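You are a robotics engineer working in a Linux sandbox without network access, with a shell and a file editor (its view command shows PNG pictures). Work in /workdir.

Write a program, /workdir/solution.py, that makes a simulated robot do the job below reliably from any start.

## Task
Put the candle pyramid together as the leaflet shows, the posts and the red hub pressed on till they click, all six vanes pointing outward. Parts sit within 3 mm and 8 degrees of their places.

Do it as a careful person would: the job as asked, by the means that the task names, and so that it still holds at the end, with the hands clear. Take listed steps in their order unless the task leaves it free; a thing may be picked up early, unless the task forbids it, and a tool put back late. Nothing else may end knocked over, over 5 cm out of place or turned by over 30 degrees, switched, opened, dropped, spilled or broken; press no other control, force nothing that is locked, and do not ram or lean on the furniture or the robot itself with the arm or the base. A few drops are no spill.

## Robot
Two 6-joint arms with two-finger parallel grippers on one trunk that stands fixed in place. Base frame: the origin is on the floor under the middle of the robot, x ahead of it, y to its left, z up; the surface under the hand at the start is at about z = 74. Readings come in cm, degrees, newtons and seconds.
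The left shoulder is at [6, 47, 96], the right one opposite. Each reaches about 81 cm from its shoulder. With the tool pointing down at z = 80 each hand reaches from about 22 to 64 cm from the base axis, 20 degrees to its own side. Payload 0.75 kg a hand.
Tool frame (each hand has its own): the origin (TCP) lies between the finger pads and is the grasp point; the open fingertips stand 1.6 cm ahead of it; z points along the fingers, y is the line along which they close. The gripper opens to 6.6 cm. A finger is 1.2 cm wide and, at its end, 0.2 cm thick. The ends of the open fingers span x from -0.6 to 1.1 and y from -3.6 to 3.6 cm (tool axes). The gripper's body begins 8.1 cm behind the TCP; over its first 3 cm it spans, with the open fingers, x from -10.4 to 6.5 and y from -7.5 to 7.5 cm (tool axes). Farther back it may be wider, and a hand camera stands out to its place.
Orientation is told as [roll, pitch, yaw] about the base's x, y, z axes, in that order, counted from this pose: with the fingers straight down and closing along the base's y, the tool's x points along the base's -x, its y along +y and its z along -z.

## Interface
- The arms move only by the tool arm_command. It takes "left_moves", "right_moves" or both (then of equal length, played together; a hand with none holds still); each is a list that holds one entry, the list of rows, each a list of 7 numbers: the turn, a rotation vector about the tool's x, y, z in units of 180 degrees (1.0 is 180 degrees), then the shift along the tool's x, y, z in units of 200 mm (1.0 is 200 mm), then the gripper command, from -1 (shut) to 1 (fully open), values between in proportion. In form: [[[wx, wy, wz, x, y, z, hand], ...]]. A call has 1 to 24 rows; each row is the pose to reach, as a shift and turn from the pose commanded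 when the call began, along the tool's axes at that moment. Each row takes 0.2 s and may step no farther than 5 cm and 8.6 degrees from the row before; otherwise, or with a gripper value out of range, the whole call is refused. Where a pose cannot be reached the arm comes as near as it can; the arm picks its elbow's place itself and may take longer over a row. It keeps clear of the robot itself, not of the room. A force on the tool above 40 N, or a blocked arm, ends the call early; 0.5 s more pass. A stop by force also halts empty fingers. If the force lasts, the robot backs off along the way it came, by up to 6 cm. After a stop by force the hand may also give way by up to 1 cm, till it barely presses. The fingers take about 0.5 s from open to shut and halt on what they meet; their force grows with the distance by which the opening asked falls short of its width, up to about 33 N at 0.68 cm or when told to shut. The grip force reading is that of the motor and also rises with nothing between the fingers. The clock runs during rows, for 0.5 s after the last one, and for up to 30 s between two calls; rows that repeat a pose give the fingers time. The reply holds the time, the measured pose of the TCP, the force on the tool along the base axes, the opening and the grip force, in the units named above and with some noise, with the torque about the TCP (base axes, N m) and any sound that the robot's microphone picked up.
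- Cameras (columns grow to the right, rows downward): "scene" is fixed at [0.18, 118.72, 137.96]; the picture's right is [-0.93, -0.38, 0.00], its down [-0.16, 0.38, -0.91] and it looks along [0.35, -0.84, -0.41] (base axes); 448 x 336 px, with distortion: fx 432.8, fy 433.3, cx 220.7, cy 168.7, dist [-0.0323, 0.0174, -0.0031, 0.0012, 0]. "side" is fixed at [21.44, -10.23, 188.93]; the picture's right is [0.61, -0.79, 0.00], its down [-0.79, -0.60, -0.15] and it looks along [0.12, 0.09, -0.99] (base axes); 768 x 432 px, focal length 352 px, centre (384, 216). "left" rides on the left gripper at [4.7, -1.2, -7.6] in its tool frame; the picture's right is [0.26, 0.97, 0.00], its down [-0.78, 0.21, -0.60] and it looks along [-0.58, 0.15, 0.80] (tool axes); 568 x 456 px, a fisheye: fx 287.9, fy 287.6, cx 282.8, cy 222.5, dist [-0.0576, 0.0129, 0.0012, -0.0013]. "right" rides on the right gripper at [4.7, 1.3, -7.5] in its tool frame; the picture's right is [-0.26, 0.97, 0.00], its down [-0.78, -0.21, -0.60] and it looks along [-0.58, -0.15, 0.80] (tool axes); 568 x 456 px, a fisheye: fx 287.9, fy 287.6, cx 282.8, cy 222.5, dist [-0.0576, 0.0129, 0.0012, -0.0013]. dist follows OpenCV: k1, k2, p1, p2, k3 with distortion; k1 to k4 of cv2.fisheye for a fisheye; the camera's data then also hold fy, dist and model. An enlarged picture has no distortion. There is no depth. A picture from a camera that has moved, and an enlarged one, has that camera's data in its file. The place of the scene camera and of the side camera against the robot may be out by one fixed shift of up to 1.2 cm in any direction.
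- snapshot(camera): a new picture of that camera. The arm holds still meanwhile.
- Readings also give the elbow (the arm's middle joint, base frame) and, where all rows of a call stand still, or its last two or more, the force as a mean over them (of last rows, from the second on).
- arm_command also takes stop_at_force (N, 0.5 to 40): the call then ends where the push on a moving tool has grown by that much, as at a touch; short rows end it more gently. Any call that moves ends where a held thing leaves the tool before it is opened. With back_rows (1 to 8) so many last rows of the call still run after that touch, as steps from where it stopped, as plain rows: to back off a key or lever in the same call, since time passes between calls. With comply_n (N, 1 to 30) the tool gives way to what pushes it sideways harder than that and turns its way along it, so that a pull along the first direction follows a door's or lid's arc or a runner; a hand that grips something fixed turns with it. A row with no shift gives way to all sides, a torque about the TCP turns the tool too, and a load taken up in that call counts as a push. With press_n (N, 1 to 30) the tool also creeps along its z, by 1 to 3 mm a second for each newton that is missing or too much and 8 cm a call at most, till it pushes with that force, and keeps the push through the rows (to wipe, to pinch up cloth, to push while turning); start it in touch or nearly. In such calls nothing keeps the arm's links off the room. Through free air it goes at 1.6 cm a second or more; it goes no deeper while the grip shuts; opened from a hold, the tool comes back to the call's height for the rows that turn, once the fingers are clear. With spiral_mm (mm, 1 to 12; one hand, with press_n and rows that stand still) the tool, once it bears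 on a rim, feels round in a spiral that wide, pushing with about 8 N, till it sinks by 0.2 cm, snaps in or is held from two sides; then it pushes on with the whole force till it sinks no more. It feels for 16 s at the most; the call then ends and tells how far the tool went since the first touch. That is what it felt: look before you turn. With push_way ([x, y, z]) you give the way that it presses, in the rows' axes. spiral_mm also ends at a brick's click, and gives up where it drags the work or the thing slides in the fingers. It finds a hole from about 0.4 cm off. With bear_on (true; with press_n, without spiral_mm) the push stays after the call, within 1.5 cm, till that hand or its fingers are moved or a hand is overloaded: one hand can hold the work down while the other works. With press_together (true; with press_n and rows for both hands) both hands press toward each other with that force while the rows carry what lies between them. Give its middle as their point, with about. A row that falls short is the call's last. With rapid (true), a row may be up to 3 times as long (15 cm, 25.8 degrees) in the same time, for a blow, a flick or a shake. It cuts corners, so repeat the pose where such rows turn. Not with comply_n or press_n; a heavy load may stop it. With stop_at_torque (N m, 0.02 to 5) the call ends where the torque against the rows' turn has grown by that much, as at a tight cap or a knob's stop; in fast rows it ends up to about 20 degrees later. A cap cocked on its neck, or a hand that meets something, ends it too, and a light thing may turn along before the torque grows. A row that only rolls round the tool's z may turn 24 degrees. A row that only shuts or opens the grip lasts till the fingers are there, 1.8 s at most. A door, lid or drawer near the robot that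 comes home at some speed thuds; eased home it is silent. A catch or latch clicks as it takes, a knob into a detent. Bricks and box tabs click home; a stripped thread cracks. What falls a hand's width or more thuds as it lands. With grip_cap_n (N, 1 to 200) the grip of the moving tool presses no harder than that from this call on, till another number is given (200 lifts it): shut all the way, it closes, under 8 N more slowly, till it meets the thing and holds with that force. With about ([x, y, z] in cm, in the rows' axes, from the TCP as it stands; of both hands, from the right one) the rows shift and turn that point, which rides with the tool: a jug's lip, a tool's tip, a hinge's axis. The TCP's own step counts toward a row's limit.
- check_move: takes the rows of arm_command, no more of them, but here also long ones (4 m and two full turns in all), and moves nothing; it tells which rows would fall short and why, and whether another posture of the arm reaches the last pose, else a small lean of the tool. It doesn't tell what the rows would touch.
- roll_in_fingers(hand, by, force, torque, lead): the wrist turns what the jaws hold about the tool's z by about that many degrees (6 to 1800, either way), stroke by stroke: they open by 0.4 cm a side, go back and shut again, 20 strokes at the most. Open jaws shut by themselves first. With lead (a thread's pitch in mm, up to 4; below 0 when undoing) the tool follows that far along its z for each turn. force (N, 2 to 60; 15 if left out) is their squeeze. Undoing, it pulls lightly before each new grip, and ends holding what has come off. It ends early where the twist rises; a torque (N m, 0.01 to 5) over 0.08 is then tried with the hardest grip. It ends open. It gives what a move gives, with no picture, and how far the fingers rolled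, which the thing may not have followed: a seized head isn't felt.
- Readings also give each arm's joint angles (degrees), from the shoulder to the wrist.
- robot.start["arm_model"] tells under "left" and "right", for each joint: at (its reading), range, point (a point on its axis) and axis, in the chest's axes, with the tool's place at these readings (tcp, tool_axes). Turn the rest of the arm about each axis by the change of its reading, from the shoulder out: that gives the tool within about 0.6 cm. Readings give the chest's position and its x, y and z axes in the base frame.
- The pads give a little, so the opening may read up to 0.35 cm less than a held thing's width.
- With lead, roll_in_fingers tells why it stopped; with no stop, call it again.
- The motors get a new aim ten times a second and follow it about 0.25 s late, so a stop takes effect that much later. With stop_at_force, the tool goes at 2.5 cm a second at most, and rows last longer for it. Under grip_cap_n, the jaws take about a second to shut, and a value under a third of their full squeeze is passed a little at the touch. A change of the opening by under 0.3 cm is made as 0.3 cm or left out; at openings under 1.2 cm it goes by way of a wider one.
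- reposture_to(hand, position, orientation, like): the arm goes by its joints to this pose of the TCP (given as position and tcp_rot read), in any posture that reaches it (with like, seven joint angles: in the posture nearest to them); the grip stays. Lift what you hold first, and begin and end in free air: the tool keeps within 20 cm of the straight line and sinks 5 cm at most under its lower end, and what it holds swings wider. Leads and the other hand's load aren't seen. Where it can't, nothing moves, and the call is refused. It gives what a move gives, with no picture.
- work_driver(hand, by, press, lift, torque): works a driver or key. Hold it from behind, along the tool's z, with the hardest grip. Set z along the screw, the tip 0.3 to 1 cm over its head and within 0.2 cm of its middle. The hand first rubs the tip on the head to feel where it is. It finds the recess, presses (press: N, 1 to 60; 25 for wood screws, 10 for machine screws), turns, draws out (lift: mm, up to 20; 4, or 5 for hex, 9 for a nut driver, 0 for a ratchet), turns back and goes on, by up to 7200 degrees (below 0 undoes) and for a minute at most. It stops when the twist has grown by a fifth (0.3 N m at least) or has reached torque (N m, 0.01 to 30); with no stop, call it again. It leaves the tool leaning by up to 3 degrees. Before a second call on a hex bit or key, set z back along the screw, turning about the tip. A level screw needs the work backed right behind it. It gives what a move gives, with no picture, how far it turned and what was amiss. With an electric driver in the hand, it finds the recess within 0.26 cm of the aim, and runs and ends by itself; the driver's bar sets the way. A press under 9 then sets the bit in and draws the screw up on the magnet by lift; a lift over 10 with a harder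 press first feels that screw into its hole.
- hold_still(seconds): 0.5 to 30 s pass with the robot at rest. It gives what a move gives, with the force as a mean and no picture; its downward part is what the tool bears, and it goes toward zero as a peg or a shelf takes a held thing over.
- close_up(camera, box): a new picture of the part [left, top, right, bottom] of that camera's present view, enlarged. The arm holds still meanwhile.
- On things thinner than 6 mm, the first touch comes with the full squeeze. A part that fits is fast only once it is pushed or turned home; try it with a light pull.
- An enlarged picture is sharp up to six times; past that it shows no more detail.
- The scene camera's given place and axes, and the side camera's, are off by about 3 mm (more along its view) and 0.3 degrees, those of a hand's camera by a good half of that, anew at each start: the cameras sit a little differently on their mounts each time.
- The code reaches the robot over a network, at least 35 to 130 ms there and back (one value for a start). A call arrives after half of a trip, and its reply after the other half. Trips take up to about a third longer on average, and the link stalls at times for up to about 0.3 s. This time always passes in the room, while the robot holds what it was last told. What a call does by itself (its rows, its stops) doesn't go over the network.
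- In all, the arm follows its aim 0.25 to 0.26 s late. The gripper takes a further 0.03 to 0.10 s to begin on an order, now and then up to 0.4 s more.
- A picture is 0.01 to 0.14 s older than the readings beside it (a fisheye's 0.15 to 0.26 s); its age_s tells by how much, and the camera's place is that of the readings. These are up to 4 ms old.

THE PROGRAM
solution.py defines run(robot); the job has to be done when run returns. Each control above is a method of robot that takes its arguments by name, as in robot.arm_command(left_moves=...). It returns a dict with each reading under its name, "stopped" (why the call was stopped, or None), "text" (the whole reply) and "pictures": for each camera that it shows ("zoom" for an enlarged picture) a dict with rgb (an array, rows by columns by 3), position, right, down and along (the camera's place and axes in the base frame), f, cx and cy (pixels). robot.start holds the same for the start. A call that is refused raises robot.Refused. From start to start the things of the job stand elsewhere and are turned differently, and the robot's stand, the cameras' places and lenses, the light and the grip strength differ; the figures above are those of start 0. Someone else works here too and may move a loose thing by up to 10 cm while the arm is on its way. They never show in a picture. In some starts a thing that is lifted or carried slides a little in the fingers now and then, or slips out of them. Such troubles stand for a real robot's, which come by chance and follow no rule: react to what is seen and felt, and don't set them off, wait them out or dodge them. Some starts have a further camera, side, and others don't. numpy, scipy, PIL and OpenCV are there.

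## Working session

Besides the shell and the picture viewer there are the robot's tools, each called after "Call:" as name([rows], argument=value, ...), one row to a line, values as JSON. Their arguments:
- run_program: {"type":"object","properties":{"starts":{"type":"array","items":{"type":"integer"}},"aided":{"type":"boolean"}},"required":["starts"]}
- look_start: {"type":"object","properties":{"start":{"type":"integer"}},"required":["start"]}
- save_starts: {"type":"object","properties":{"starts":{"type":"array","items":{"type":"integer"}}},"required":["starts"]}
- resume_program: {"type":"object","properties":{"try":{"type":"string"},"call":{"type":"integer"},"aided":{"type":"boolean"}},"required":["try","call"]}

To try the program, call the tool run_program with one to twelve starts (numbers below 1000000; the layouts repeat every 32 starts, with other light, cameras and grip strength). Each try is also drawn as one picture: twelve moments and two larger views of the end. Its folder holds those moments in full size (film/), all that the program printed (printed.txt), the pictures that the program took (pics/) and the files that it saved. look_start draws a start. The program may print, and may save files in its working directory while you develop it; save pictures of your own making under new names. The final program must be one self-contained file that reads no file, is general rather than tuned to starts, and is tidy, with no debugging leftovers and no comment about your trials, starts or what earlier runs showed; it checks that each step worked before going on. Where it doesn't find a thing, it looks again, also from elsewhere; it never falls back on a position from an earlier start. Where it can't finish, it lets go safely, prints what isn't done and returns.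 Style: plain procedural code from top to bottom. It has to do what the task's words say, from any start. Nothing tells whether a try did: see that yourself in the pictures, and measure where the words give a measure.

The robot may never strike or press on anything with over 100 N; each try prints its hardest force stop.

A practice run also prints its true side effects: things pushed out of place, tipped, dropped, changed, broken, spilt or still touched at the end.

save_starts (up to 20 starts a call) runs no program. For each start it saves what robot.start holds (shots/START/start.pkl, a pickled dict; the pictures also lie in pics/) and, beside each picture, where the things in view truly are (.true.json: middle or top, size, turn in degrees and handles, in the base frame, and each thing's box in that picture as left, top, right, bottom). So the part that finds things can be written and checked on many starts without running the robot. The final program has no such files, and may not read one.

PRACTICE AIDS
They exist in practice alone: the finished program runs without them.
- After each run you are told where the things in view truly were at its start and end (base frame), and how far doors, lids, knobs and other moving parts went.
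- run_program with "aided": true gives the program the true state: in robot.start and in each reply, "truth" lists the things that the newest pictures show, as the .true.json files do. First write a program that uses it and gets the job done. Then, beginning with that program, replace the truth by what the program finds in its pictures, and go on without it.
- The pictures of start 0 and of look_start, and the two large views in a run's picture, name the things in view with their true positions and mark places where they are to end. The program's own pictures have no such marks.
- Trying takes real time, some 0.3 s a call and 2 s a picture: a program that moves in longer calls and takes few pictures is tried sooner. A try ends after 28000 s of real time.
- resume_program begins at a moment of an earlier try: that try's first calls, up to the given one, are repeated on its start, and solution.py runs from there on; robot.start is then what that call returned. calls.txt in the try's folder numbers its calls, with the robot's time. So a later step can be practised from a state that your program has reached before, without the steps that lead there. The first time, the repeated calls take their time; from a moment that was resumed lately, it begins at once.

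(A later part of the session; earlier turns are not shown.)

```bash
cd /workdir && cat v/seq.sh v/L; v/seq.sh runs/053_start{124,117,82,130,88}; tail -80 runs/053_start124/log.txt | cut -c1-220
```

```text
for r in "$@"; do echo -n "$(basename $r): "; grep -E "^\[[0-9]+ [0-9]+s\] ((pick|hand_over|place|swing|set_down|look_for_lost|press_again|inspect) |.*heard.*(pop|thud))" $r/log.txt | awk '{a=$3; ok=($5=="True"||$5=="1"||$6=="True"||$4=="True"); s=substr(a,1,2); if(a=="hand_over")s="h"; if(a=="pick")s="p"; if(a=="place")s=toupper(substr($4,1,2)); if(a=="look_for_lost"){s="LOOK";ok=1}; if($0~/heard.*pop/){s="POP";ok=1}; if($0~/heard.*thud/){s="THUD";ok=1}; if(!ok||s~/LOOK|POP|THUD|se|pr/) s=s (ok?"":"!") substr($1,2); printf "%s ", s}'; echo; done
#!/bin/bash
awk -F'[][ ]' -v a=$2 -v b=$3 '$2>=a && $2<=b' /workdir/runs/$1/log.txt | cut -c1-${W:-160}
053_start124: p TU p TR p TR p TR p PO p PO p PO p CR p HU p h VA p h h VA p h h VA sw p LOOK584 p h!595 h!605 LOOK691 p h!705 LOOK718 p h!737 h!746 
053_start117: p TU p TR p TR sw p TR p PO p PO p PO p CR p HU p VA p h VA sw p h VA sw p h VA sw p!614 LOOK625 p!636 LOOK648 p!662 LOOK671 p!682 LOOK690 p h VA LOOK829 LOOK838 LOOK946 
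053_start82: p TU p TR p TR sw p TR p PO p PO p PO p CR p HU POP468 pr!471 pr!471 pr!489 POP500 pr!502 pr!532 p h h VA p h VA sw p h VA sw p h VA sw p h VA sw p h VA p CA p CA p h CA in 
053_start130: p TU p TR p LOOK214 p TR sw p TR p PO p PO p PO p CR p HU p h h VA p h h VA p h h VA sw p h h h h VA sw p h h VA sw sw p h h VA p CA p CA p h h h h h CA in 
053_start88: p TU p TR p TR p TR p PO p PO p PO p CR p HU p VA p VA!525 h h VA p h VA!696 h h VA p h VA sw p h VA sw p!869 p!869 p!869 p!878 LOOK909 p!910 p!910 p!910 p!910 sw p h VA p CA p!1005 LOOK1017 p CA p se1066 LOOK1079 p h CA in 
[619 1068s]   d163 fit candle l 0.74 n111 turn [0.4 1.3 0. ] shift [0.26 0.17 0.28] 0.0s
[619 1068s] take_stock False views 4 leaf wide wide wide long vane vane? vane cand cand cand (4s)
[645 1119s]   d164 fit base l 0.65 n2472 turn [ 0.  -0.1 -0.1] shift [-0.15  0.13  0.08] 1.6s
[645 1119s]   d165 fit turntable r 0.67 n1874 turn [-0.2  0.  -0.4] shift [-0.03 -0.02  0.03] 9.1s
[645 1119s]   d166 fit tree r 0.64 n414 turn [-1.3 -1.1 -0. ] shift [ 0.04 -0.05  0.02] 0.4s
[645 1119s]   d167 fit tree l 0.60 n379 turn [ 0.  -0.5  0. ] shift [-0.04  0.04 -0.02] 0.3s
[645 1119s]   d168 fit tree l 0.72 n426 turn [-0.6  0.1  0. ] shift [-0.02 -0.02  0.02] 0.3s
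[645 1119s]   d169 fit post r 0.66 n785 turn [ 0.2  0.2 -0. ] shift [0.04 0.09 0.12] 0.4s
[645 1119s]   d170 fit post l 0.62 n688 turn [0.1 0.  0. ] shift [ 0.06 -0.03  0.13] 0.3s
[645 1119s]   d171 fit post l 0.73 n733 turn [ 0.1  0.1 -0. ] shift [0.05 0.02 0.16] 0.2s
[645 1119s]   d172 fit crown r 0.81 n1661 turn [-0.4  0.1  0. ] shift [-0.03  0.04  0.08] 0.5s
[645 1119s]   d173 fit hub r 0.66 n2009 turn [-1.  -0.7  0.1] shift [ 0.01 -0.04  0.04] 7.4s
[645 1119s]   d174 fit vane r 0.82 n587 turn [-1.9 -1.6 -0.2] shift [-0.02  0.09  0.01] 0.4s
[645 1119s]   d175 fit vane l 0.54 n419 turn [-0.3  1.   0.4] shift [0.07 0.18 0.12] 0.2s
[645 1119s]   d176 fit vane l 0.70 n1060 turn [-0.4 -3.2  1.9] shift [-0.06 -0.09 -0.  ] 0.2s
[645 1119s]   d177 fit vane l 0.05 n1024 turn [ 0.9 -2.  -0. ] shift [ 0.03 -0.11  0.2 ] 0.2s
[645 1119s]   d178 fit vane l 0.85 n150 turn [0.4 1.7 3.9] shift [ 0.08  0.3  -0.24] 0.1s
[645 1119s]   d179 fit vane r 0.71 n488 turn [-2.3  1.7  0.2] shift [ 0.03  0.07 -0.05] 0.2s
[645 1119s]   d180 fit candle l 0.92 n188 turn [ 1.2  0.6 -0. ] shift [ 0.25 -0.32 -0.01] 0.1s
[645 1119s]   d181 fit candle l 0.74 n356 turn [-1.1 -2.6 -0.1] shift [-0.18 -0.01 -0.18] 0.1s
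[645 1119s]   d182 fit candle l 0.71 n282 turn [-0.6 -2.4 -0.1] shift [-0.19 -0.15 -0.24] 0.1s
[645 1119s] take_stock False views 16 leaf wide wide wide long vane vane? vane cand cand cand (6s)
[691 1226s]   d183 fit base r 0.70 n2550 turn [-0.1  0.2  0.2] shift [0.01 0.07 0.01] 1.0s
[691 1226s]   d184 fit turntable r 0.72 n1884 turn [ 0.2 -0.1 -0.3] shift [-0.04 -0.03  0.01] 6.1s
[691 1226s]   d185 fit tree l 0.65 n455 turn [ 0.2 -0.8 -0.1] shift [ 0.02 -0.02 -0.07] 0.2s
[691 1226s]   d186 fit tree l 0.65 n367 turn [-0.  -0.3  0. ] shift [-0.03 -0.01 -0.02] 0.2s
[691 1226s]   d187 fit tree l 0.76 n416 turn [ 0.6 -0.6 -0.1] shift [-0.01 -0.02 -0.04] 0.2s
[691 1226s]   d188 fit post l 0.68 n772 turn [ 0.3  0.1 -0. ] shift [0.08 0.06 0.09] 0.3s
[691 1226s]   d189 fit post r 0.64 n855 turn [-0.2  0.1 -0. ] shift [ 0.08 -0.    0.12] 0.2s
[691 1226s]   d190 fit post r 0.74 n897 turn [-0.   0.1  0. ] shift [0.04 0.02 0.15] 0.2s
[691 1226s]   d191 fit crown l 0.77 n1781 turn [-0.2  0.1 -0. ] shift [-0.04  0.06  0.09] 0.6s
[691 1226s]   d192 fit hub l 0.67 n2416 turn [-0.8 -0.4  0.4] shift [0.05 0.   0.  ] 5.7s
[691 1226s]   d193 fit vane l 0.79 n930 turn [-1.8 -1.7 -0.5] shift [ 0.04 -0.03 -0.03] 0.3s
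[691 1226s]   d194 fit vane r 0.72 n1224 turn [-0.2 -1.4 -0.9] shift [-0.13 -0.26 -0.03] 0.2s
[691 1226s]   d195 fit vane r 0.73 n1168 turn [ 0.2 -2.7  0. ] shift [-0.09  0.01  0.  ] 0.3s
[691 1226s]   d196 fit vane l 0.04 n1288 turn [-0.5 -0.5  2.3] shift [0.07 0.1  0.04] 0.2s
[691 1226s]   d197 fit vane r 0.63 n1241 turn [ 4.3 -1.3  0.4] shift [ 0.17 -0.21 -0.13] 0.2s
[691 1226s]   d198 fit vane r 0.73 n754 turn [-2.5  1.7 -0.6] shift [ 0.04  0.12 -0.04] 0.3s
[691 1226s]   d199 fit candle l 0.76 n370 turn [-1.1 -0.8 -0. ] shift [-0.12  0.19  0.02] 0.1s
[691 1226s]   d200 fit candle l 0.81 n375 turn [-1.   0.4 -0. ] shift [-0.05 -0.1   0.02] 0.1s
[691 1226s]   d201 fit candle l 0.74 n381 turn [-0.7  0.5  0. ] shift [-0.06 -0.07 -0.01] 0.1s
[691 1226s] take_stock True views 36  (9s)
[691 1226s] look_for_lost parts 24 (323s)
[691 1226s] next_way == vane cost 11.9 pick by 0 right tilt 42 w1.1/1.1 at [ 70. -19.] (7s)
[696 1267s]   d202 fit vane r 0.70 n226 turn [-0.2 -3.3 -0.1] shift [ 0.1  -0.13 -0.02] 0.1s
[698 1269s]   d203 fit vane r 0.69 n349 turn [0.1 0.  0.2] shift [-0.02  0.01  0.01] 0.1s
[700 1272s]   settle [-9. 16. -5.] [-8. -4.  3.] -> [-8. 12. -1.] [-5. -4.  4.]
[701 1274s]     shut 200 1.08 33.6
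[702 1276s] follow: fell short [-0.03  2.96 -0.26  0.31 -0.83 -0.14]
[702 1276s] pick vane True open [6.59, 1.08] clicks 4 (73s)
[703 1276s]   d204 fit vane r 0.74 n128 turn [ 2.3 -7.1 -0.4] shift [ 0.44 -0.06 -0.27] 0.1s
[703 1276s] next_way == vane cost 8.1 pass by 0 w0.2 (1s)
[705 1282s]     arm_command STOP=stopped in row 4 (right hand): the held thing left the tool; the commanded pose is now the measured one []
[705 1282s] follow: stopped in row 4 (right hand): the held thing left the tool; the commanded pose is now the measured one [ -5.21  27.55 -13.94 -43.47   8.95  95.17]
[705 1282s] go failed right [ 27.62  47.34  77.82 -68.    18.14  84.48] [  54.65   50.02   93.37  -37.89  -62.07 -106.56]
[705 1282s] hand_over vane False open [6.59, 0.0] clicks 4 (11s)
[706 1282s]   d205 fit vane r 0.03 n123 turn [-0.6  1.4 -0.2] shift [0.06 0.01 0.02] 0.2s
[718 1300s]   d206 fit tree r 0.77 n189 turn [ 0.7 -0.8  0. ] shift [-0.06  0.14 -0.08] 0.1s
[718 1300s]   d207 fit post r 0.71 n222 turn [-0.7 -0.  -0. ] shift [-0.01  0.19  0.16] 0.1s
[718 1300s]   d208 fit vane r 0.74 n749 turn [0.3 0.1 0.2] shift [ 0.05  0.12 -0.21] 0.1s
[718 1300s]   d209 fit vane r 0.18 n840 turn [ 0.5 -4.9 -2.1] shift [ 0.32 -0.13 -0.41] 0.1s
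[718 1300s]   d210 fit vane r 0.65 n671 turn [-1.9 -1.3 -1. ] shift [-0.15  0.04  0.21] 0.1s
[718 1300s] take_stock True views 4  (2s)
[718 1300s] look_for_lost parts 24 (37s)
[718 1300s] next_way == vane cost 12.3 pick by 0 right tilt 34 w3.1/3.1 at [ 70. -19.] (6s)
[723 1317s]   d211 fit vane r 0.80 n201 turn [ 0.1 -1.5  0.3] shift [ 0.02 -0.18  0.15] 0.1s
[725 1319s]   d212 fit vane r 0.78 n401 turn [ 0.1 -0.1 -0. ] shift [0.01 0.   0.01] 0.1s
[726 1321s]   settle [-1. -5. -4.] [-9. -4.  2.] -> [-1. -5. -4.] [-9. -4.  2.]
[727 1323s]     shut 200 3.16 33.1
[728 1325s]     arm_command STOP=stopped in row 9 (right hand): the held thing left the tool; the commanded pose is now the measured one []
[728 1325s] follow: stopped in row 9 (right hand): the held thing left the tool; the commanded pose is now the measured one [ 0.37  0.12 -0.11 -1.11  0.32  1.1 ]
[728 1325s] pick vane True open [6.59, 0.0] clicks 4 (36s)
[729 1325s]   d213 fit vane r 0.28 n79 turn [ 4.4 -0.1  4.1] shift [-0.53 -0.31 -0.49] 0.2s
[729 1325s] next_way == vane cost 9.0 pass by 0 w4.2 (2s)
[737 1344s]   d214 fit vane l 0.21 n215 turn [0.  0.7 0.4] shift [-0.15  0.12  0.21] 0.3s
[737 1344s] hand_over vane False open [6.21, 0.0] clicks 4 (28s)
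[738 1344s]   d215 fit vane r 0.29 n78 turn [2.1 0.1 1.5] shift [0.   0.07 0.11] 0.6s
[738 1344s] next_way == vane cost 9.1 pass by 0 w4.2 (2s)
[746 1364s]   d216 fit vane l 0.18 n217 turn [ 0.1  0.2 -0.6] shift [ 1.3  -0.72  0.14] 0.3s
[746 1364s] hand_over vane False open [6.21, 0.0] clicks 4 (24s)
```

```bash
cd /workdir && W=220 v/L 053_start124 555 619 | grep -v "fit \(tree\|post\|candle\|crown\|turntable\|base\|hub\)"; cat src/p_job.py
```

```text
[558 940s]   settle [ -5.   4. -24.] [-5. -4.  0.] -> [-6.  7.  2.] [4. 3. 2.]
[562 948s] swing hub -60 True (47s)
[562 948s] next_way == vane cost 11.4 pick by 0 right tilt 43 w1.1/1.1 at [ 70. -19.] (7s)
[564 960s]   d139 fit vane r 0.68 n226 turn [ 0.3 -2.3 -0. ] shift [ 0.05 -0.11 -0.01] 0.0s
[566 961s]   d140 fit vane r 0.66 n340 turn [0.3 0.  0.9] shift [-0.09  0.02  0.06] 0.0s
[568 964s]   settle [ -1.  -2. -19.] [-7. -4.  3.] -> [-1.  0.  1.] [-6. -3.  4.]
[569 966s]     shut 200 1.08 33.0
[570 969s]     arm_command STOP=stopped in row 9 (right hand): the held thing left the tool; the commanded pose is now the measured one []
[570 969s] follow: stopped in row 9 (right hand): the held thing left the tool; the commanded pose is now the measured one [ 0.22  0.12  0.49 -0.12 -0.06  0.36]
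[570 969s] pick vane True open [6.59, 0.0] clicks 4 (25s)
[571 969s]   d141 fit vane r 0.08 n116 turn [ 1.  -0.8 -0.5] shift [0.06 0.04 0.08] 0.2s
[584 994s]   d145 fit vane r 0.76 n842 turn [-0.4 -0.8  0.4] shift [ 0.08  0.03 -0.11] 0.1s
[584 994s]   d146 fit vane r 0.11 n836 turn [-0.9 -1.3  0.1] shift [ 0.2   0.08 -0.19] 0.1s
[584 994s]   d147 fit vane r 0.71 n725 turn [-2.  -2.  -3.8] shift [-0.12 -0.2   0.19] 0.1s
[584 994s] take_stock True views 4  (2s)
[584 994s] look_for_lost parts 24 (35s)
[584 994s] next_way == vane cost 11.7 pick by 0 right tilt 34 w4.2/4.2 at [ 70. -19.] (5s)
[588 1008s]   d148 fit vane r 0.81 n200 turn [ 0.4 -0.6  0.8] shift [ 0.03 -0.15  0.04] 0.1s
[590 1010s]   d149 fit vane r 0.81 n397 turn [ 0.1 -0.2  0. ] shift [0.01 0.01 0.  ] 0.1s
[591 1012s]   settle [-0. -8. -3.] [-9. -2.  3.] -> [-0. -8. -3.] [-9. -2.  3.]
[592 1014s]     shut 200 4.08 33.2
[593 1016s] pick vane True open [6.59, 4.05] clicks 4 (23s)
[594 1016s]   d150 fit vane r 0.69 n186 turn [-7.9  1.3 -4.5] shift [ 0.45 -0.12 -0.63] 0.2s
[594 1016s] next_way == vane cost 9.0 pass by 0 w0.7 (4s)
[595 1021s]     arm_command STOP=stopped in row 3 (right hand): the force on the tool passed its limit at 40 N (the readings are from after the []
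[595 1021s] follow: stopped in row 3 (right hand): the force on the tool passed its limit at 40 N (the readings are from after the stop); the commanded pose is now the measured one [-14.99  39.86 -36.61  32.14  26.88 -83
[595 1021s] go failed right [ 15.5   53.85  60.83  15.    36.13 -88.8 ] [ 52.97  29.3  129.15 -31.78 -62.5   63.07]
[595 1021s] hand_over vane False open [6.59, 1.35] clicks 4 (6s)
[596 1021s]   d151 fit vane r 0.38 n98 turn [ 2.9 -0.9 -0.1] shift [ 0.63 -0.32  0.17] 0.4s
[596 1021s] next_way == vane cost 9.0 pass by 0 w0.7 (2s)
[605 1041s]   d152 fit vane l 0.12 n228 turn [-0.7 -0.2  0.6] shift [ 0.01  0.2  -0.14] 0.6s
[605 1041s] hand_over vane False open [2.7, 0.0] clicks 4 (20s)
[606 1041s]   d153 fit vane r 0.04 n28 turn [-0.2  0.2  0.3] shift [ 0.84 -0.58 -0.28] 0.4s
[619 1068s]   d160 fit vane l 0.12 n871 turn [ 3.3 -1.  -1.1] shift [-0.1  -0.46  0.39] 0.1s
[619 1068s] take_stock False views 4 leaf wide wide wide long vane vane? vane cand cand cand (4s)


# ------------------------------------------------------------------ the job

PATIENCE = 32


def seats_to_fill(world, kind):
    """The free seats; of the posts' seats the farthest, since a post is in the way of those behind it."""
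    seats, base = free_seats(world, kind), first_of(world, "base")
    return [max(seats, key=lambda seat: (base.pose @ seat)[0, 3])] if kind == "post" else seats


def next_way(world, kind):
    """The part to go on with, and what to do with it."""
    search, held = new_search(world, kind, seats_to_fill(world, kind)), [part for part in world.parts if part.holder]
    if held:
        return Record(**vars(way_on(search, held[0].holder, hold_of(held[0]), 2)), part=held[0])
    loose = [part for part in world.parts if part.kind == kind and is_loose(part)]
    ways = [way_up(search, loose)]
    ways += [way_nearer(world, part) for part in loose if ways[0].cost > DRAG_COST and not stands(part.pose)]
    return min(ways, key=lambda way: way.cost)


def work_on(world, kind):
    """Takes the next step toward one more part of the kind in its place. A step once tried counts as dearer from then on."""
    way = next_way(world, kind)
    if np.isinf(way.cost):
        if not any(arm.load and set_down(world, arm) for arm in world.arms.values()):
            for part in world.parts:
                part.lost |= part.kind == kind and is_loose(part)
    elif way.by:
        swung = swing(world, carrier_of(world, kind), way.by)
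        world.spoiled["swing"] = world.spoiled.get("swing", 0) + (0.3 if swung else 2)
    else:
        done = {"drag": drag, "pick": pick, "pass": hand_over, "place": place}[way.act](world, way.part, way)
        world.spoiled[way.key] = world.spoiled.get(way.key, 0) + (0.4 if done else 1)
        way.part.failures += not done


def cup_strain(world, base_pose):
    """How hard it is for the hands to get at the three cups from the side."""
    tools = np.array([frame(polar(8.8, 0, 5.5), tool_turn(tilt, heading))
                      for tilt in (65, 75, 85) for heading in range(120, 241, 15)])
    return sum(min(easiest_postures(arm.shoulder, base_pose @ spin(a * EZ) @ tools)[1].min(initial=10)
                   for arm in world.arms.values()) for a in (60, 180, 300))


def turn_base(world):
    """Turns the bare base so that no cup lies behind the pyramid, where no hand would get at it."""
    base = first_of(world, "base")
    for _ in range(4):
        costs = {by: cup_strain(world, base.pose @ spin(by * EZ)) + abs(by) / 40 for by in range(-60, 61, 5)}
        by = min(costs, key=costs.get)
        if costs[by] < costs[0] - 1.5:
            swing(world, base, by)
        if base.lost:
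            look_for_lost(world)


def next_step(world):
    """Does what is next. Returns how much of the patience that takes if it leads nowhere, or 0 if all is done."""
    holding = [arm for arm in world.arms.values() if arm.load and still_held(world, arm)]
    due = [kind for kind in STEPS if free_seats(world, kind)]
    if any(part.lost and not (holding and is_loose(part)) for part in world.parts):
        look_for_lost(world)
    elif holding and holding[0].load.failures < 5 and is_seated(carrier_of(world, holding[0].load.kind)):
        work_on(world, holding[0].load.kind)
    elif holding:
        holding[0].load.failures = 0
        set_down(world, holding[0])
    elif missing_clicks(world) > 0 and any(p.kind in CLICKING and p.parent and p.pressed < 2 for p in world.parts):
        press_again(world)
    elif not due:
        return 0 if inspect(world) else 1
    elif any(part.kind == due[0] and not part.parent for part in world.parts):
        work_on(world, due[0])
    else:
        look_for_lost(world)
        return 8
    return 1


def assemble(world):
    """Works through the leaflet till all is in place, or till many steps in a row have led nowhere."""
    most, patience, effort = 0, PATIENCE, 1
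    while patience > 0 and effort:
        effort = next_step(world)
        seated = len(riders(world, first_of(world, "base")))
        patience -= effort
        if seated > most:
            most, patience, world.spoiled = seated, PATIENCE, {}


def finish(world):
    """Lays down what is still held, takes the hands away and tells what is not done."""
    for arm in world.arms.values():
        if arm.load and not any(set_down(world, arm) for _ in range(3)):
            print("The", arm.side, "hand found no room to lay down the", arm.load.kind)
    for arm in 2 * list(world.arms.values()):
        park(world, arm)
    undone = [f"{len(free_seats(world, kind))} x {kind}" for kind in STEPS if free_seats(world, kind)]
    undone += [f"{missing_clicks(world)} x click"] * (missing_clicks(world) > 0)
    print("Not done: " + ", ".join(undone) if undone else "The pyramid is put together.")


def run(robot):
    world = new_world(robot)
    if survey(world):
        turn_base(world)
        assemble(world)
    else:
        print("The base was not found.")
    finish(world)
```

```bash
cd /workdir && cat src/k_do.py; wc -l src/*
```

```text
# ------------------------------------------------------ gripping and handing over

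EMPTY, BEARING_FORCE = 0.04, 16
# Light round parts are carried in a light grip, so that the pads do not shoot one away if it slips.
CARRYING_GRIP = {"tree": 10, "post": 10, "candle": 10}


def settle(arm, point, tolerance=0.15):
    """Steers the TCP to a point, or till the fingers bear on something. Returns how far off it stays."""
    for _ in range(3):
        if norm(point - arm.pose[:3, 3]) > tolerance and arm.force[2] < BEARING_FORCE:
            if steer(arm, [arm.pose[:3, 3]], point - arm.pose[:3, 3], weights=(1, 1, 1)):
                return np.inf
    return norm(point - arm.pose[:3, 3])


def reach_for(world, arm, part, grasp, q):
    """Brings the open fingers round a part, by sight.

    Returns None, or its pose as this hand sees it: without and with a round part's turn about its axis."""
    T, start, views = links(arm.shoulder, q)[2], pose_of(part), []
    make_way(world, arm, q)
    if not go(world, arm, nearest_posture(arm, backed(T, BACK), q), open_span(grasp.width)):
        return None
    slack = (4, 4, 4, 0.6, 0.6, 0.6) if part.holder else (4, 4, 6, 1, 1, 0.3)
    for back, search, widest in ((1.8, 2.5, 60 * (part.kind in SYMMETRY)), (0, 0, 0)):
        views.append(look_at(arm, part))
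        found = refit(world, views, part, slack, search, widest)
        if not found.sure or is_loose(part) and overlaps(part.kind, found.pose, [p for p in world.parts if p is not part]):
            part.lost = not part.holder
            return None
        believe(world, part, found.pose)
        goal = (found.pose @ inv(start) if riders(world, part) else motion_of(part.kind, start, found.pose)) @ T
        if norm(goal[:3, 3] - T[:3, 3]) > 2 or norm(turn_of(inv(T) @ goal)) > 20:
            return None
        if glide(arm, backed(goal, back), 0.8 + back / 3) or not back and settle(arm, goal[:3, 3]) > 0.7:
            glide(arm, backed(arm.pose, BACK / 2), 1.0, free=False)
            return None
    return motion_of(part.kind, start, found.pose) @ start, found.pose


def shut_on(arm, part, grasp, seen):
    """Shuts the fingers. Returns where that leaves the part in them, or None if they hold nothing of its width."""
    set_fingers(arm, 0, 5, CARRYING_GRIP.get(part.kind, FULL_GRIP))
    if not max(0.6 * grasp.plain.width - 0.75, EMPTY) <= arm.opening < grasp.plain.width + 0.5:
        return None
    plain, grip = inv(grasp.shut) @ grasp.pose @ inv(arm.pose) @ np.array(seen)
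    return shifted(grip, -(plain @ grasp.shut)[1, 3] * EY)


def take_hold(arm, part, grasp, grip):
    part.holder, part.grip, part.grasp, arm.load = arm, grip, grasp, part


def let_go(arm, wider=1.4):
    """Opens the fingers a little and draws them back."""
    set_fingers(arm, open_span(max(arm.opening, 0.3), wider), 4)
    for back in (BACK, BACK / 2):
        if glide(arm, backed(arm.pose, back), 1.0) != "out of reach":
            break


def still_held(world, arm):
    """Checks by the opening and by sight that the hand has its part, and how."""
    part = arm.load
    seen = see_hold(world, arm, [look_at(arm, part)])
    if arm.opening < (EMPTY if part.grasp.plain.width < 1 else 0.3) and not (seen and part.kind == "vane"):
        part.pose, part.holder, part.lost, arm.load = pose_of(part), None, True, None
    return arm.load is part


def pick(world, part, way):
    arm, grasp = way.arm, way.grasp
    seen = reach_for(world, arm, part, grasp, way.stance.q)
    if seen is None:
        return False
    grip = shut_on(arm, part, grasp, seen)
    if grip is None:
        part.lost = True
        let_go(arm)
        return False
    rise = 11 if hangs(part) else 3.5
    take_hold(arm, part, grasp, grip)
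    part.failures = 0
    glide(arm, shifted(arm.pose, rise * EZ), 1.0, free=False)
    return True


def drag(world, part, way):
    """Presses the shut fingers lightly on a part and draws it along. Where it ends up has to be seen."""
    arm = way.arm
    if reach_for(world, arm, part, Record(width=-np.inf), way.stance.q) is not None:
        pressed = shifted(arm.pose, -1.4 * EZ)
        if not glide(arm, pressed, 0.5, free=False) and not glide(arm, shifted(pressed, way.shift), 0.5, free=False):
            part.pose = shifted(part.pose, way.shift)
        part.lost = True
        glide(arm, shifted(arm.pose, 3.5 * EZ), 1.0, free=False)
    return False


def hand_over(world, part, way):
    giver, taker = part.holder, other_arm(world, part.holder)
    make_way(world, giver, way.meeting.giving)
    if not go(world, giver, way.meeting.giving):
        return False
    seen = reach_for(world, taker, part, way.grasp, way.meeting.taking)
    if seen is None:
        return False
    grip = shut_on(taker, part, way.grasp, seen)
    if grip is None:
        let_go(taker)
        return False
    giver.load = None
    take_hold(taker, part, way.grasp, grip)
    let_go(giver)
    return True


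def hold_of(part):
    """The grasp as it is by the last measurement."""
    G = inv(part.grip)
    hold = Record(pose=G, shut=G, width=max(part.holder.opening, 0.2) + 0.2, final=part.grasp.final)
    hold.plain = hold
    return hold
      0 src/__pycache__
     35 src/a2_paint.py
    153 src/a_geom.py
    148 src/b_shape.py
    161 src/c_fit.py
    135 src/d_parts.py
    281 src/e_move.py
     45 src/f_calib.py
    162 src/g_room.py
    178 src/h2_ways.py
    129 src/h_plan.py
    177 src/i2_find.py
    115 src/i_see.py
     83 src/j_act.py
    126 src/k_do.py
    256 src/l_place.py
    156 src/n_survey.py
    134 src/o_mend.py
    114 src/p_job.py
   2588 totalwc: src/__pycache__: Is a directory
```

```bash
cd /workdir && ls runs/053_start124 | head -30; ls runs/053_start124/* | grep -E "d1(39|40|41|48|49|50)|d20[2-5]|d21[1-4]"; cat v/dev.py | head -150
```

```text
calls.txt
ck_106_195.2.pkl
ck_116_213.5.pkl
ck_140_246.6.pkl
ck_148_265.8.pkl
ck_168_292.8.pkl
ck_176_307.2.pkl
ck_200_344.6.pkl
ck_212_369.5.pkl
ck_244_417.9.pkl
ck_257_437.4.pkl
ck_284_481.5.pkl
ck_291_497.7.pkl
ck_316_535.4.pkl
ck_323_547.0.pkl
ck_352_588.0.pkl
ck_362_607.1.pkl
ck_395_657.9.pkl
ck_404_677.0.pkl
ck_415_701.2.pkl
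ck_438_726.4.pkl
ck_446_745.4.pkl
ck_458_771.4.pkl
ck_469_791.0.pkl
ck_492_818.9.pkl
ck_499_835.0.pkl
ck_511_862.5.pkl
ck_526_891.9.pkl
ck_552_924.5.pkl
ck_562_948.5.pkl
runs/053_start124/d139_vane.jpg
runs/053_start124/d140_vane.jpg
runs/053_start124/d141_vane.jpg
runs/053_start124/d148_vane.jpg
runs/053_start124/d149_vane.jpg
runs/053_start124/d150_vane.jpg
runs/053_start124/d202_vane.jpg
runs/053_start124/d203_vane.jpg
runs/053_start124/d204_vane.jpg
runs/053_start124/d205_vane.jpg
runs/053_start124/d211_vane.jpg
runs/053_start124/d212_vane.jpg
runs/053_start124/d213_vane.jpg
runs/053_start124/d214_vane.jpg
np.set_printoptions(precision=2,suppress=True,linewidth=200)
import pickle as _pk, time as _tm, os as _os, re as _re
class Trace:
    def __init__(s,robot,n=0): s._r=robot; s.start=robot.start; s.Refused=robot.Refused; s.n=n; s.t=0; s.last=None
    def __getattr__(s,name):
        f=getattr(s._r,name)
        def g(**k):
            s.n+=1
            try: r=f(**k)
            except s.Refused as e: say('    REFUSED',name,str(e)[:150]); raise
            s.t=r.get('time_s',s.t); s.last=r
            extra=[l for l in r.get('text','').split('\n') if _re.search('click|thud|crack|sound|heard|slid|left the|out of reach',l)]
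            if r.get('stopped') or extra: say('   ',name,'STOP=%s'%str(r.get('stopped'))[:110],[e[-90:] for e in extra if e[:7]!='stopped'])
            return r
        return g
DBG=Record(saved=-1,n=0,moves=[],robot=None)
_log=open('log.txt','w')
def say(*a): print('[%d %.0fs]'%(DBG.robot.n,DBG.robot.t),*a,flush=True,file=_log)
def snap(tag,view,items=()):
    im=view.rgb[:,:,::-1].copy()
    for S,T in items:
        E=seen_edges(view,S,T,most=1500)
        for p in E.pixels.round().astype(int): im[p[1]:p[1]+2,p[0]:p[0]+1]=(255,60,255)
    DBG.n+=1; cv2.putText(im,'%d %s'%(DBG.n,tag),(4,20),0,0.65,(0,255,255),2); cv2.imwrite('d%03d_%s.jpg'%(DBG.n,tag.split()[0]),im,[1,85])
_look=look; _looks=open('looks.txt','w')
def look(arm,*a,**k):
    v=_look(arm,*a,**k); print(__import__('json').dumps([arm.side,v.joints.tolist(),v.opening]),file=_looks,flush=True); return v
_follow=follow
def follow(arm,path,*a,**k):
    s=_follow(arm,path,*a,**k)
    if s: say('follow:',s,arm.q-path[-1])
    return s
_refit=refit
def refit(world,views,part,*a,**k):
    t=_tm.time(); old=pose_of(part); f=_refit(world,views,part,*a,**k); m=MIDDLES[part.kind]
    snap('%s %.2f n%d'%(part.kind,f.score,f.count),views[-1],[(SHAPES[part.kind],f.pose)])
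    say('  d%d fit'%DBG.n,part.kind,views[-1].arm.side[0],'%.2f n%d'%(f.score,f.count),'turn',turn_of(f.pose@inv(old)).round(1),'shift',apply(f.pose,m)-apply(old,m),'%.1fs'%(_tm.time()-t))
    return f
_settle=settle
def settle(arm,point,*a,**k):
    f=arm.force; m=point-arm.pose[:3,3]; r=_settle(arm,point,*a,**k); say('  settle',(100*m).round(),f.round(),'->',(100*(point-arm.pose[:3,3])).round(),arm.force.round()); return r
_go=go
def go(world,arm,goal,*a,**k):
    r=_go(world,arm,goal,*a,**k)
    if not r: say('go failed',arm.side,arm.q,goal)
    return r
def save(world):
    arms=list(world.arms.values()); keep=[(a.robot,a.reply) for a in arms]; r=world.robot
    if r.n==DBG.saved: return
    for a in arms: a.robot=None; a.reply=None
    world.robot=None; lens=[a.lens for a in arms]; DBG.saved=r.n
    for a in arms: a.lens={**a.lens,'rgb':np.zeros(a.lens['rgb'].shape[:2]+(0,),np.uint8)}
    class P(_pk.Pickler):
        def reducer_override(s,o):
            if isinstance(o,Record): return (__import__('argparse').Namespace,(),o.__dict__)
            return NotImplemented
    with open('ck_%d_%.1f.pkl'%(r.n,r.t),'wb') as f: P(f).dump((world,r.n))
    for a,(x,y),l in zip(arms,keep,lens): a.robot,a.reply,a.lens=x,y,l
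    world.robot=r
def restore(robot):
    class U(_pk.Unpickler):
        def find_class(s,m,n): return Record if n=='Namespace' else super().find_class(m,n)
    import glob
    st=robot.hold_still(seconds=0.5); t=st['time_s']; best=None
    for f in sorted(glob.glob('/workdir/runs/*/ck_*.pkl')):
        dt=abs(float(f.split('_')[-1][:-4])-t)
        if dt<40:
            world,n=U(open(f,'rb')).load()
            d=sum(norm(a.read[:3,3]-st[a.side+'_position']) for a in world.arms.values())+dt/100
            if best is None or d<=best[0]: best=(d,world,n,f)
    d,world,n,f=best; print('restored',f,round(d,2),t)
    robot=DBG.robot=world.robot=Trace(robot,n+1); robot.t=t
    for a in world.arms.values(): a.robot=robot; a.reply=st; take_reading(a,st); a.anchored=False
    for p in world.parts: p.failures=0
    world.spoiled={}; h=first_of(world,'hub')
    if h.parent is not None and h.parent.kind=='turntable': h.seat=h.parent.seat@h.seat; h.parent=h.parent.parent
    if 'patch' in globals(): patch(world)
    return world
def logged(name,fmt):
    f=globals()[name]
    def g(*a,**k):
        t=_tm.time(); r=f(*a,**k); say(name,fmt(r,*a),'(%.0fs)'%(_tm.time()-t)); return r
    globals()[name]=g
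def _w(w): return 'cost %.1f %s by %d'%(w.cost,w.act,w.by)+(' %s tilt %d w%.1f/%.1f at %s'%(w.arm.side,angle(w.stance.pose[:3,2],-EZ),w.grasp.width,w.grasp.plain.width,w.part.pose[:2,3].round()) if w.act=='pick' else ' tilt %d'%angle(w.stance.pose[:3,2],-EZ) if w.act=='place' else ' %s %s'%(w.arm.side,w.shift) if w.act=='drag' else ' w%.1f'%w.grasp.width)
for _n in ('drag','pick','hand_over','place'): logged(_n,lambda r,W,p,w:'%s %s open %s clicks %d'%(p.kind,r,[a.opening for a in W.arms.values()],sum(a.clicks for a in W.arms.values())))
logged('swing',lambda r,W,p,by:'%s %d %s'%(p.kind,by,r))

def quiet(name,report):
    f=globals()[name]
    def g(world,part,seat,*a,**k):
        global look,refit
        vs=[]; fs=[]; lk,rf=look,refit
        def look(*a,**k): vs.append(lk(*a,**k)); return vs[-1]
        def refit(*a,**k): fs.append(_refit(*a,**k)); return fs[-1]
        try: r=f(world,part,seat,*a,**k)
        finally: look,refit=lk,rf
        for v in vs: snap(name[4:],v,[(x.shape,x.pose) for x in fs]+([(SHAPES[part.kind],pose_of(part))] if len(fs)==1 else []))
        t=tip_of(part.kind); sc=' '.join('%.2f/%d'%(x.score,x.count) for x in fs)
        if r is None or r is GONE: say('  d%d'%DBG.n,name[4:],'NOT SEEN' if r is None else 'NOT SEEN GONE',part.kind,sc)
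        elif name=='see_seat': say('  d%d'%DBG.n,'seat',part.kind,len(vs),sc,(100*(apply(pose_of(part),t)-apply(r,t))).round(),turn_of(pose_of(part)@inv(r)).round(1))
        else: say('  d%d'%DBG.n,'amiss',part.kind,sc,(100*r.aside[:2]).round(),'h %d lean %.1f'%(100*r.height,r.lean))
        return r
    globals()[name]=g
quiet('see_seat',0); quiet('see_amiss',0)
_push=push_down
def push_down(arm,start,point,force,play=0.0,aside=ORIGIN):
    r=_push(arm,start,point,force,play,aside); say('    push',force,(100*aside[:2]).round(),'read',(100*(arm.pose-links(arm.shoulder,start)[2])[:3,3]).round(),(arm.q-start).round(1),np.round(arm.reply.get(arm.side+'_mean force',arm.force),1)); return r

logged('next_way',lambda r,W,k:'== %s %s'%(k,_w(r) if r.cost<np.inf else 'NO WAY'))
logged('look_for_lost',lambda r,W:'parts %d'%len(W.parts))
logged('set_down',lambda r,W,a:str(r)); logged('inspect',lambda r,W:str(r)); logged('sits_well',lambda r,W,p,*a:'%s %s'%(p.kind,r))
logged('take_stock',lambda r,W,v:'%s views %d %s'%(r,len(v),' '.join('%s%s'%(p.kind[:4],'?'*p.lost) for p in W.parts if is_loose(p) and (p.lost or not r))))
logged('tune_by_base',lambda r,W,*a:'%s table %.2f %s'%(None if r is None else r[:3,3],W.table,W.tuning.reshape(2,12)[:,:6].ravel()))
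logged('press_again',lambda r,W:'missing %d'%missing_clicks(W))
_next_step=next_step
def next_step(world):
    save(world); n=sum(p.parent is not None for p in world.parts)
    if n>DBG.most: DBG.most,DBG.since=n,DBG.robot.t
    if _os.path.exists('/workdir/STOP') or DBG.stop(world) or DBG.robot.t-DBG.since>DBG.patience: raise SystemExit
    return _next_step(world)
DBG.stop=lambda world:False; DBG.most=-1; DBG.patience=420
def run(robot):
    import resource,traceback
    try:
        if 'arm_model' not in robot.start or robot.start.get('time_s',1)>0: world=restore(robot)
        else:
            DBG.robot=Trace(robot); world=new_world(DBG.robot)
            if not survey(world): print('NO BASE'); return
            for p in world.parts: say('  :',p.kind,p.pose[:3,3].round(1),p.pose[:3,2].round(2))
            save(world); say('surveyed; MB',resource.getrusage(0).ru_maxrss//1024)
        if not any(p.parent or p.holder for p in world.parts): turn_base(world)
        assemble(world); finish(world); say('end; MB',resource.getrusage(0).ru_maxrss//1024)
    except SystemExit: print('stopped by request at',DBG.most,'parts')
    except Exception: print(traceback.format_exc()[-1500:])

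_step_to=step_to
def step_to(part,goal,height,free=True):
    r=_step_to(part,goal,height,free)
    if part.kind=='crown' and height<2: say('    step',round(height,2),round(r.aside,2),round(r.height,2),turn_of(pose_of(part)@inv(goal)).round(1))
    return r
_set_fingers=set_fingers
def set_fingers(arm,span,rows,force=FULL_GRIP):
    r=_set_fingers(arm,span,rows,force)
    if span==0: say('    shut',force,arm.opening,arm.reply[arm.side+'_grasp_force'])
    return r
```

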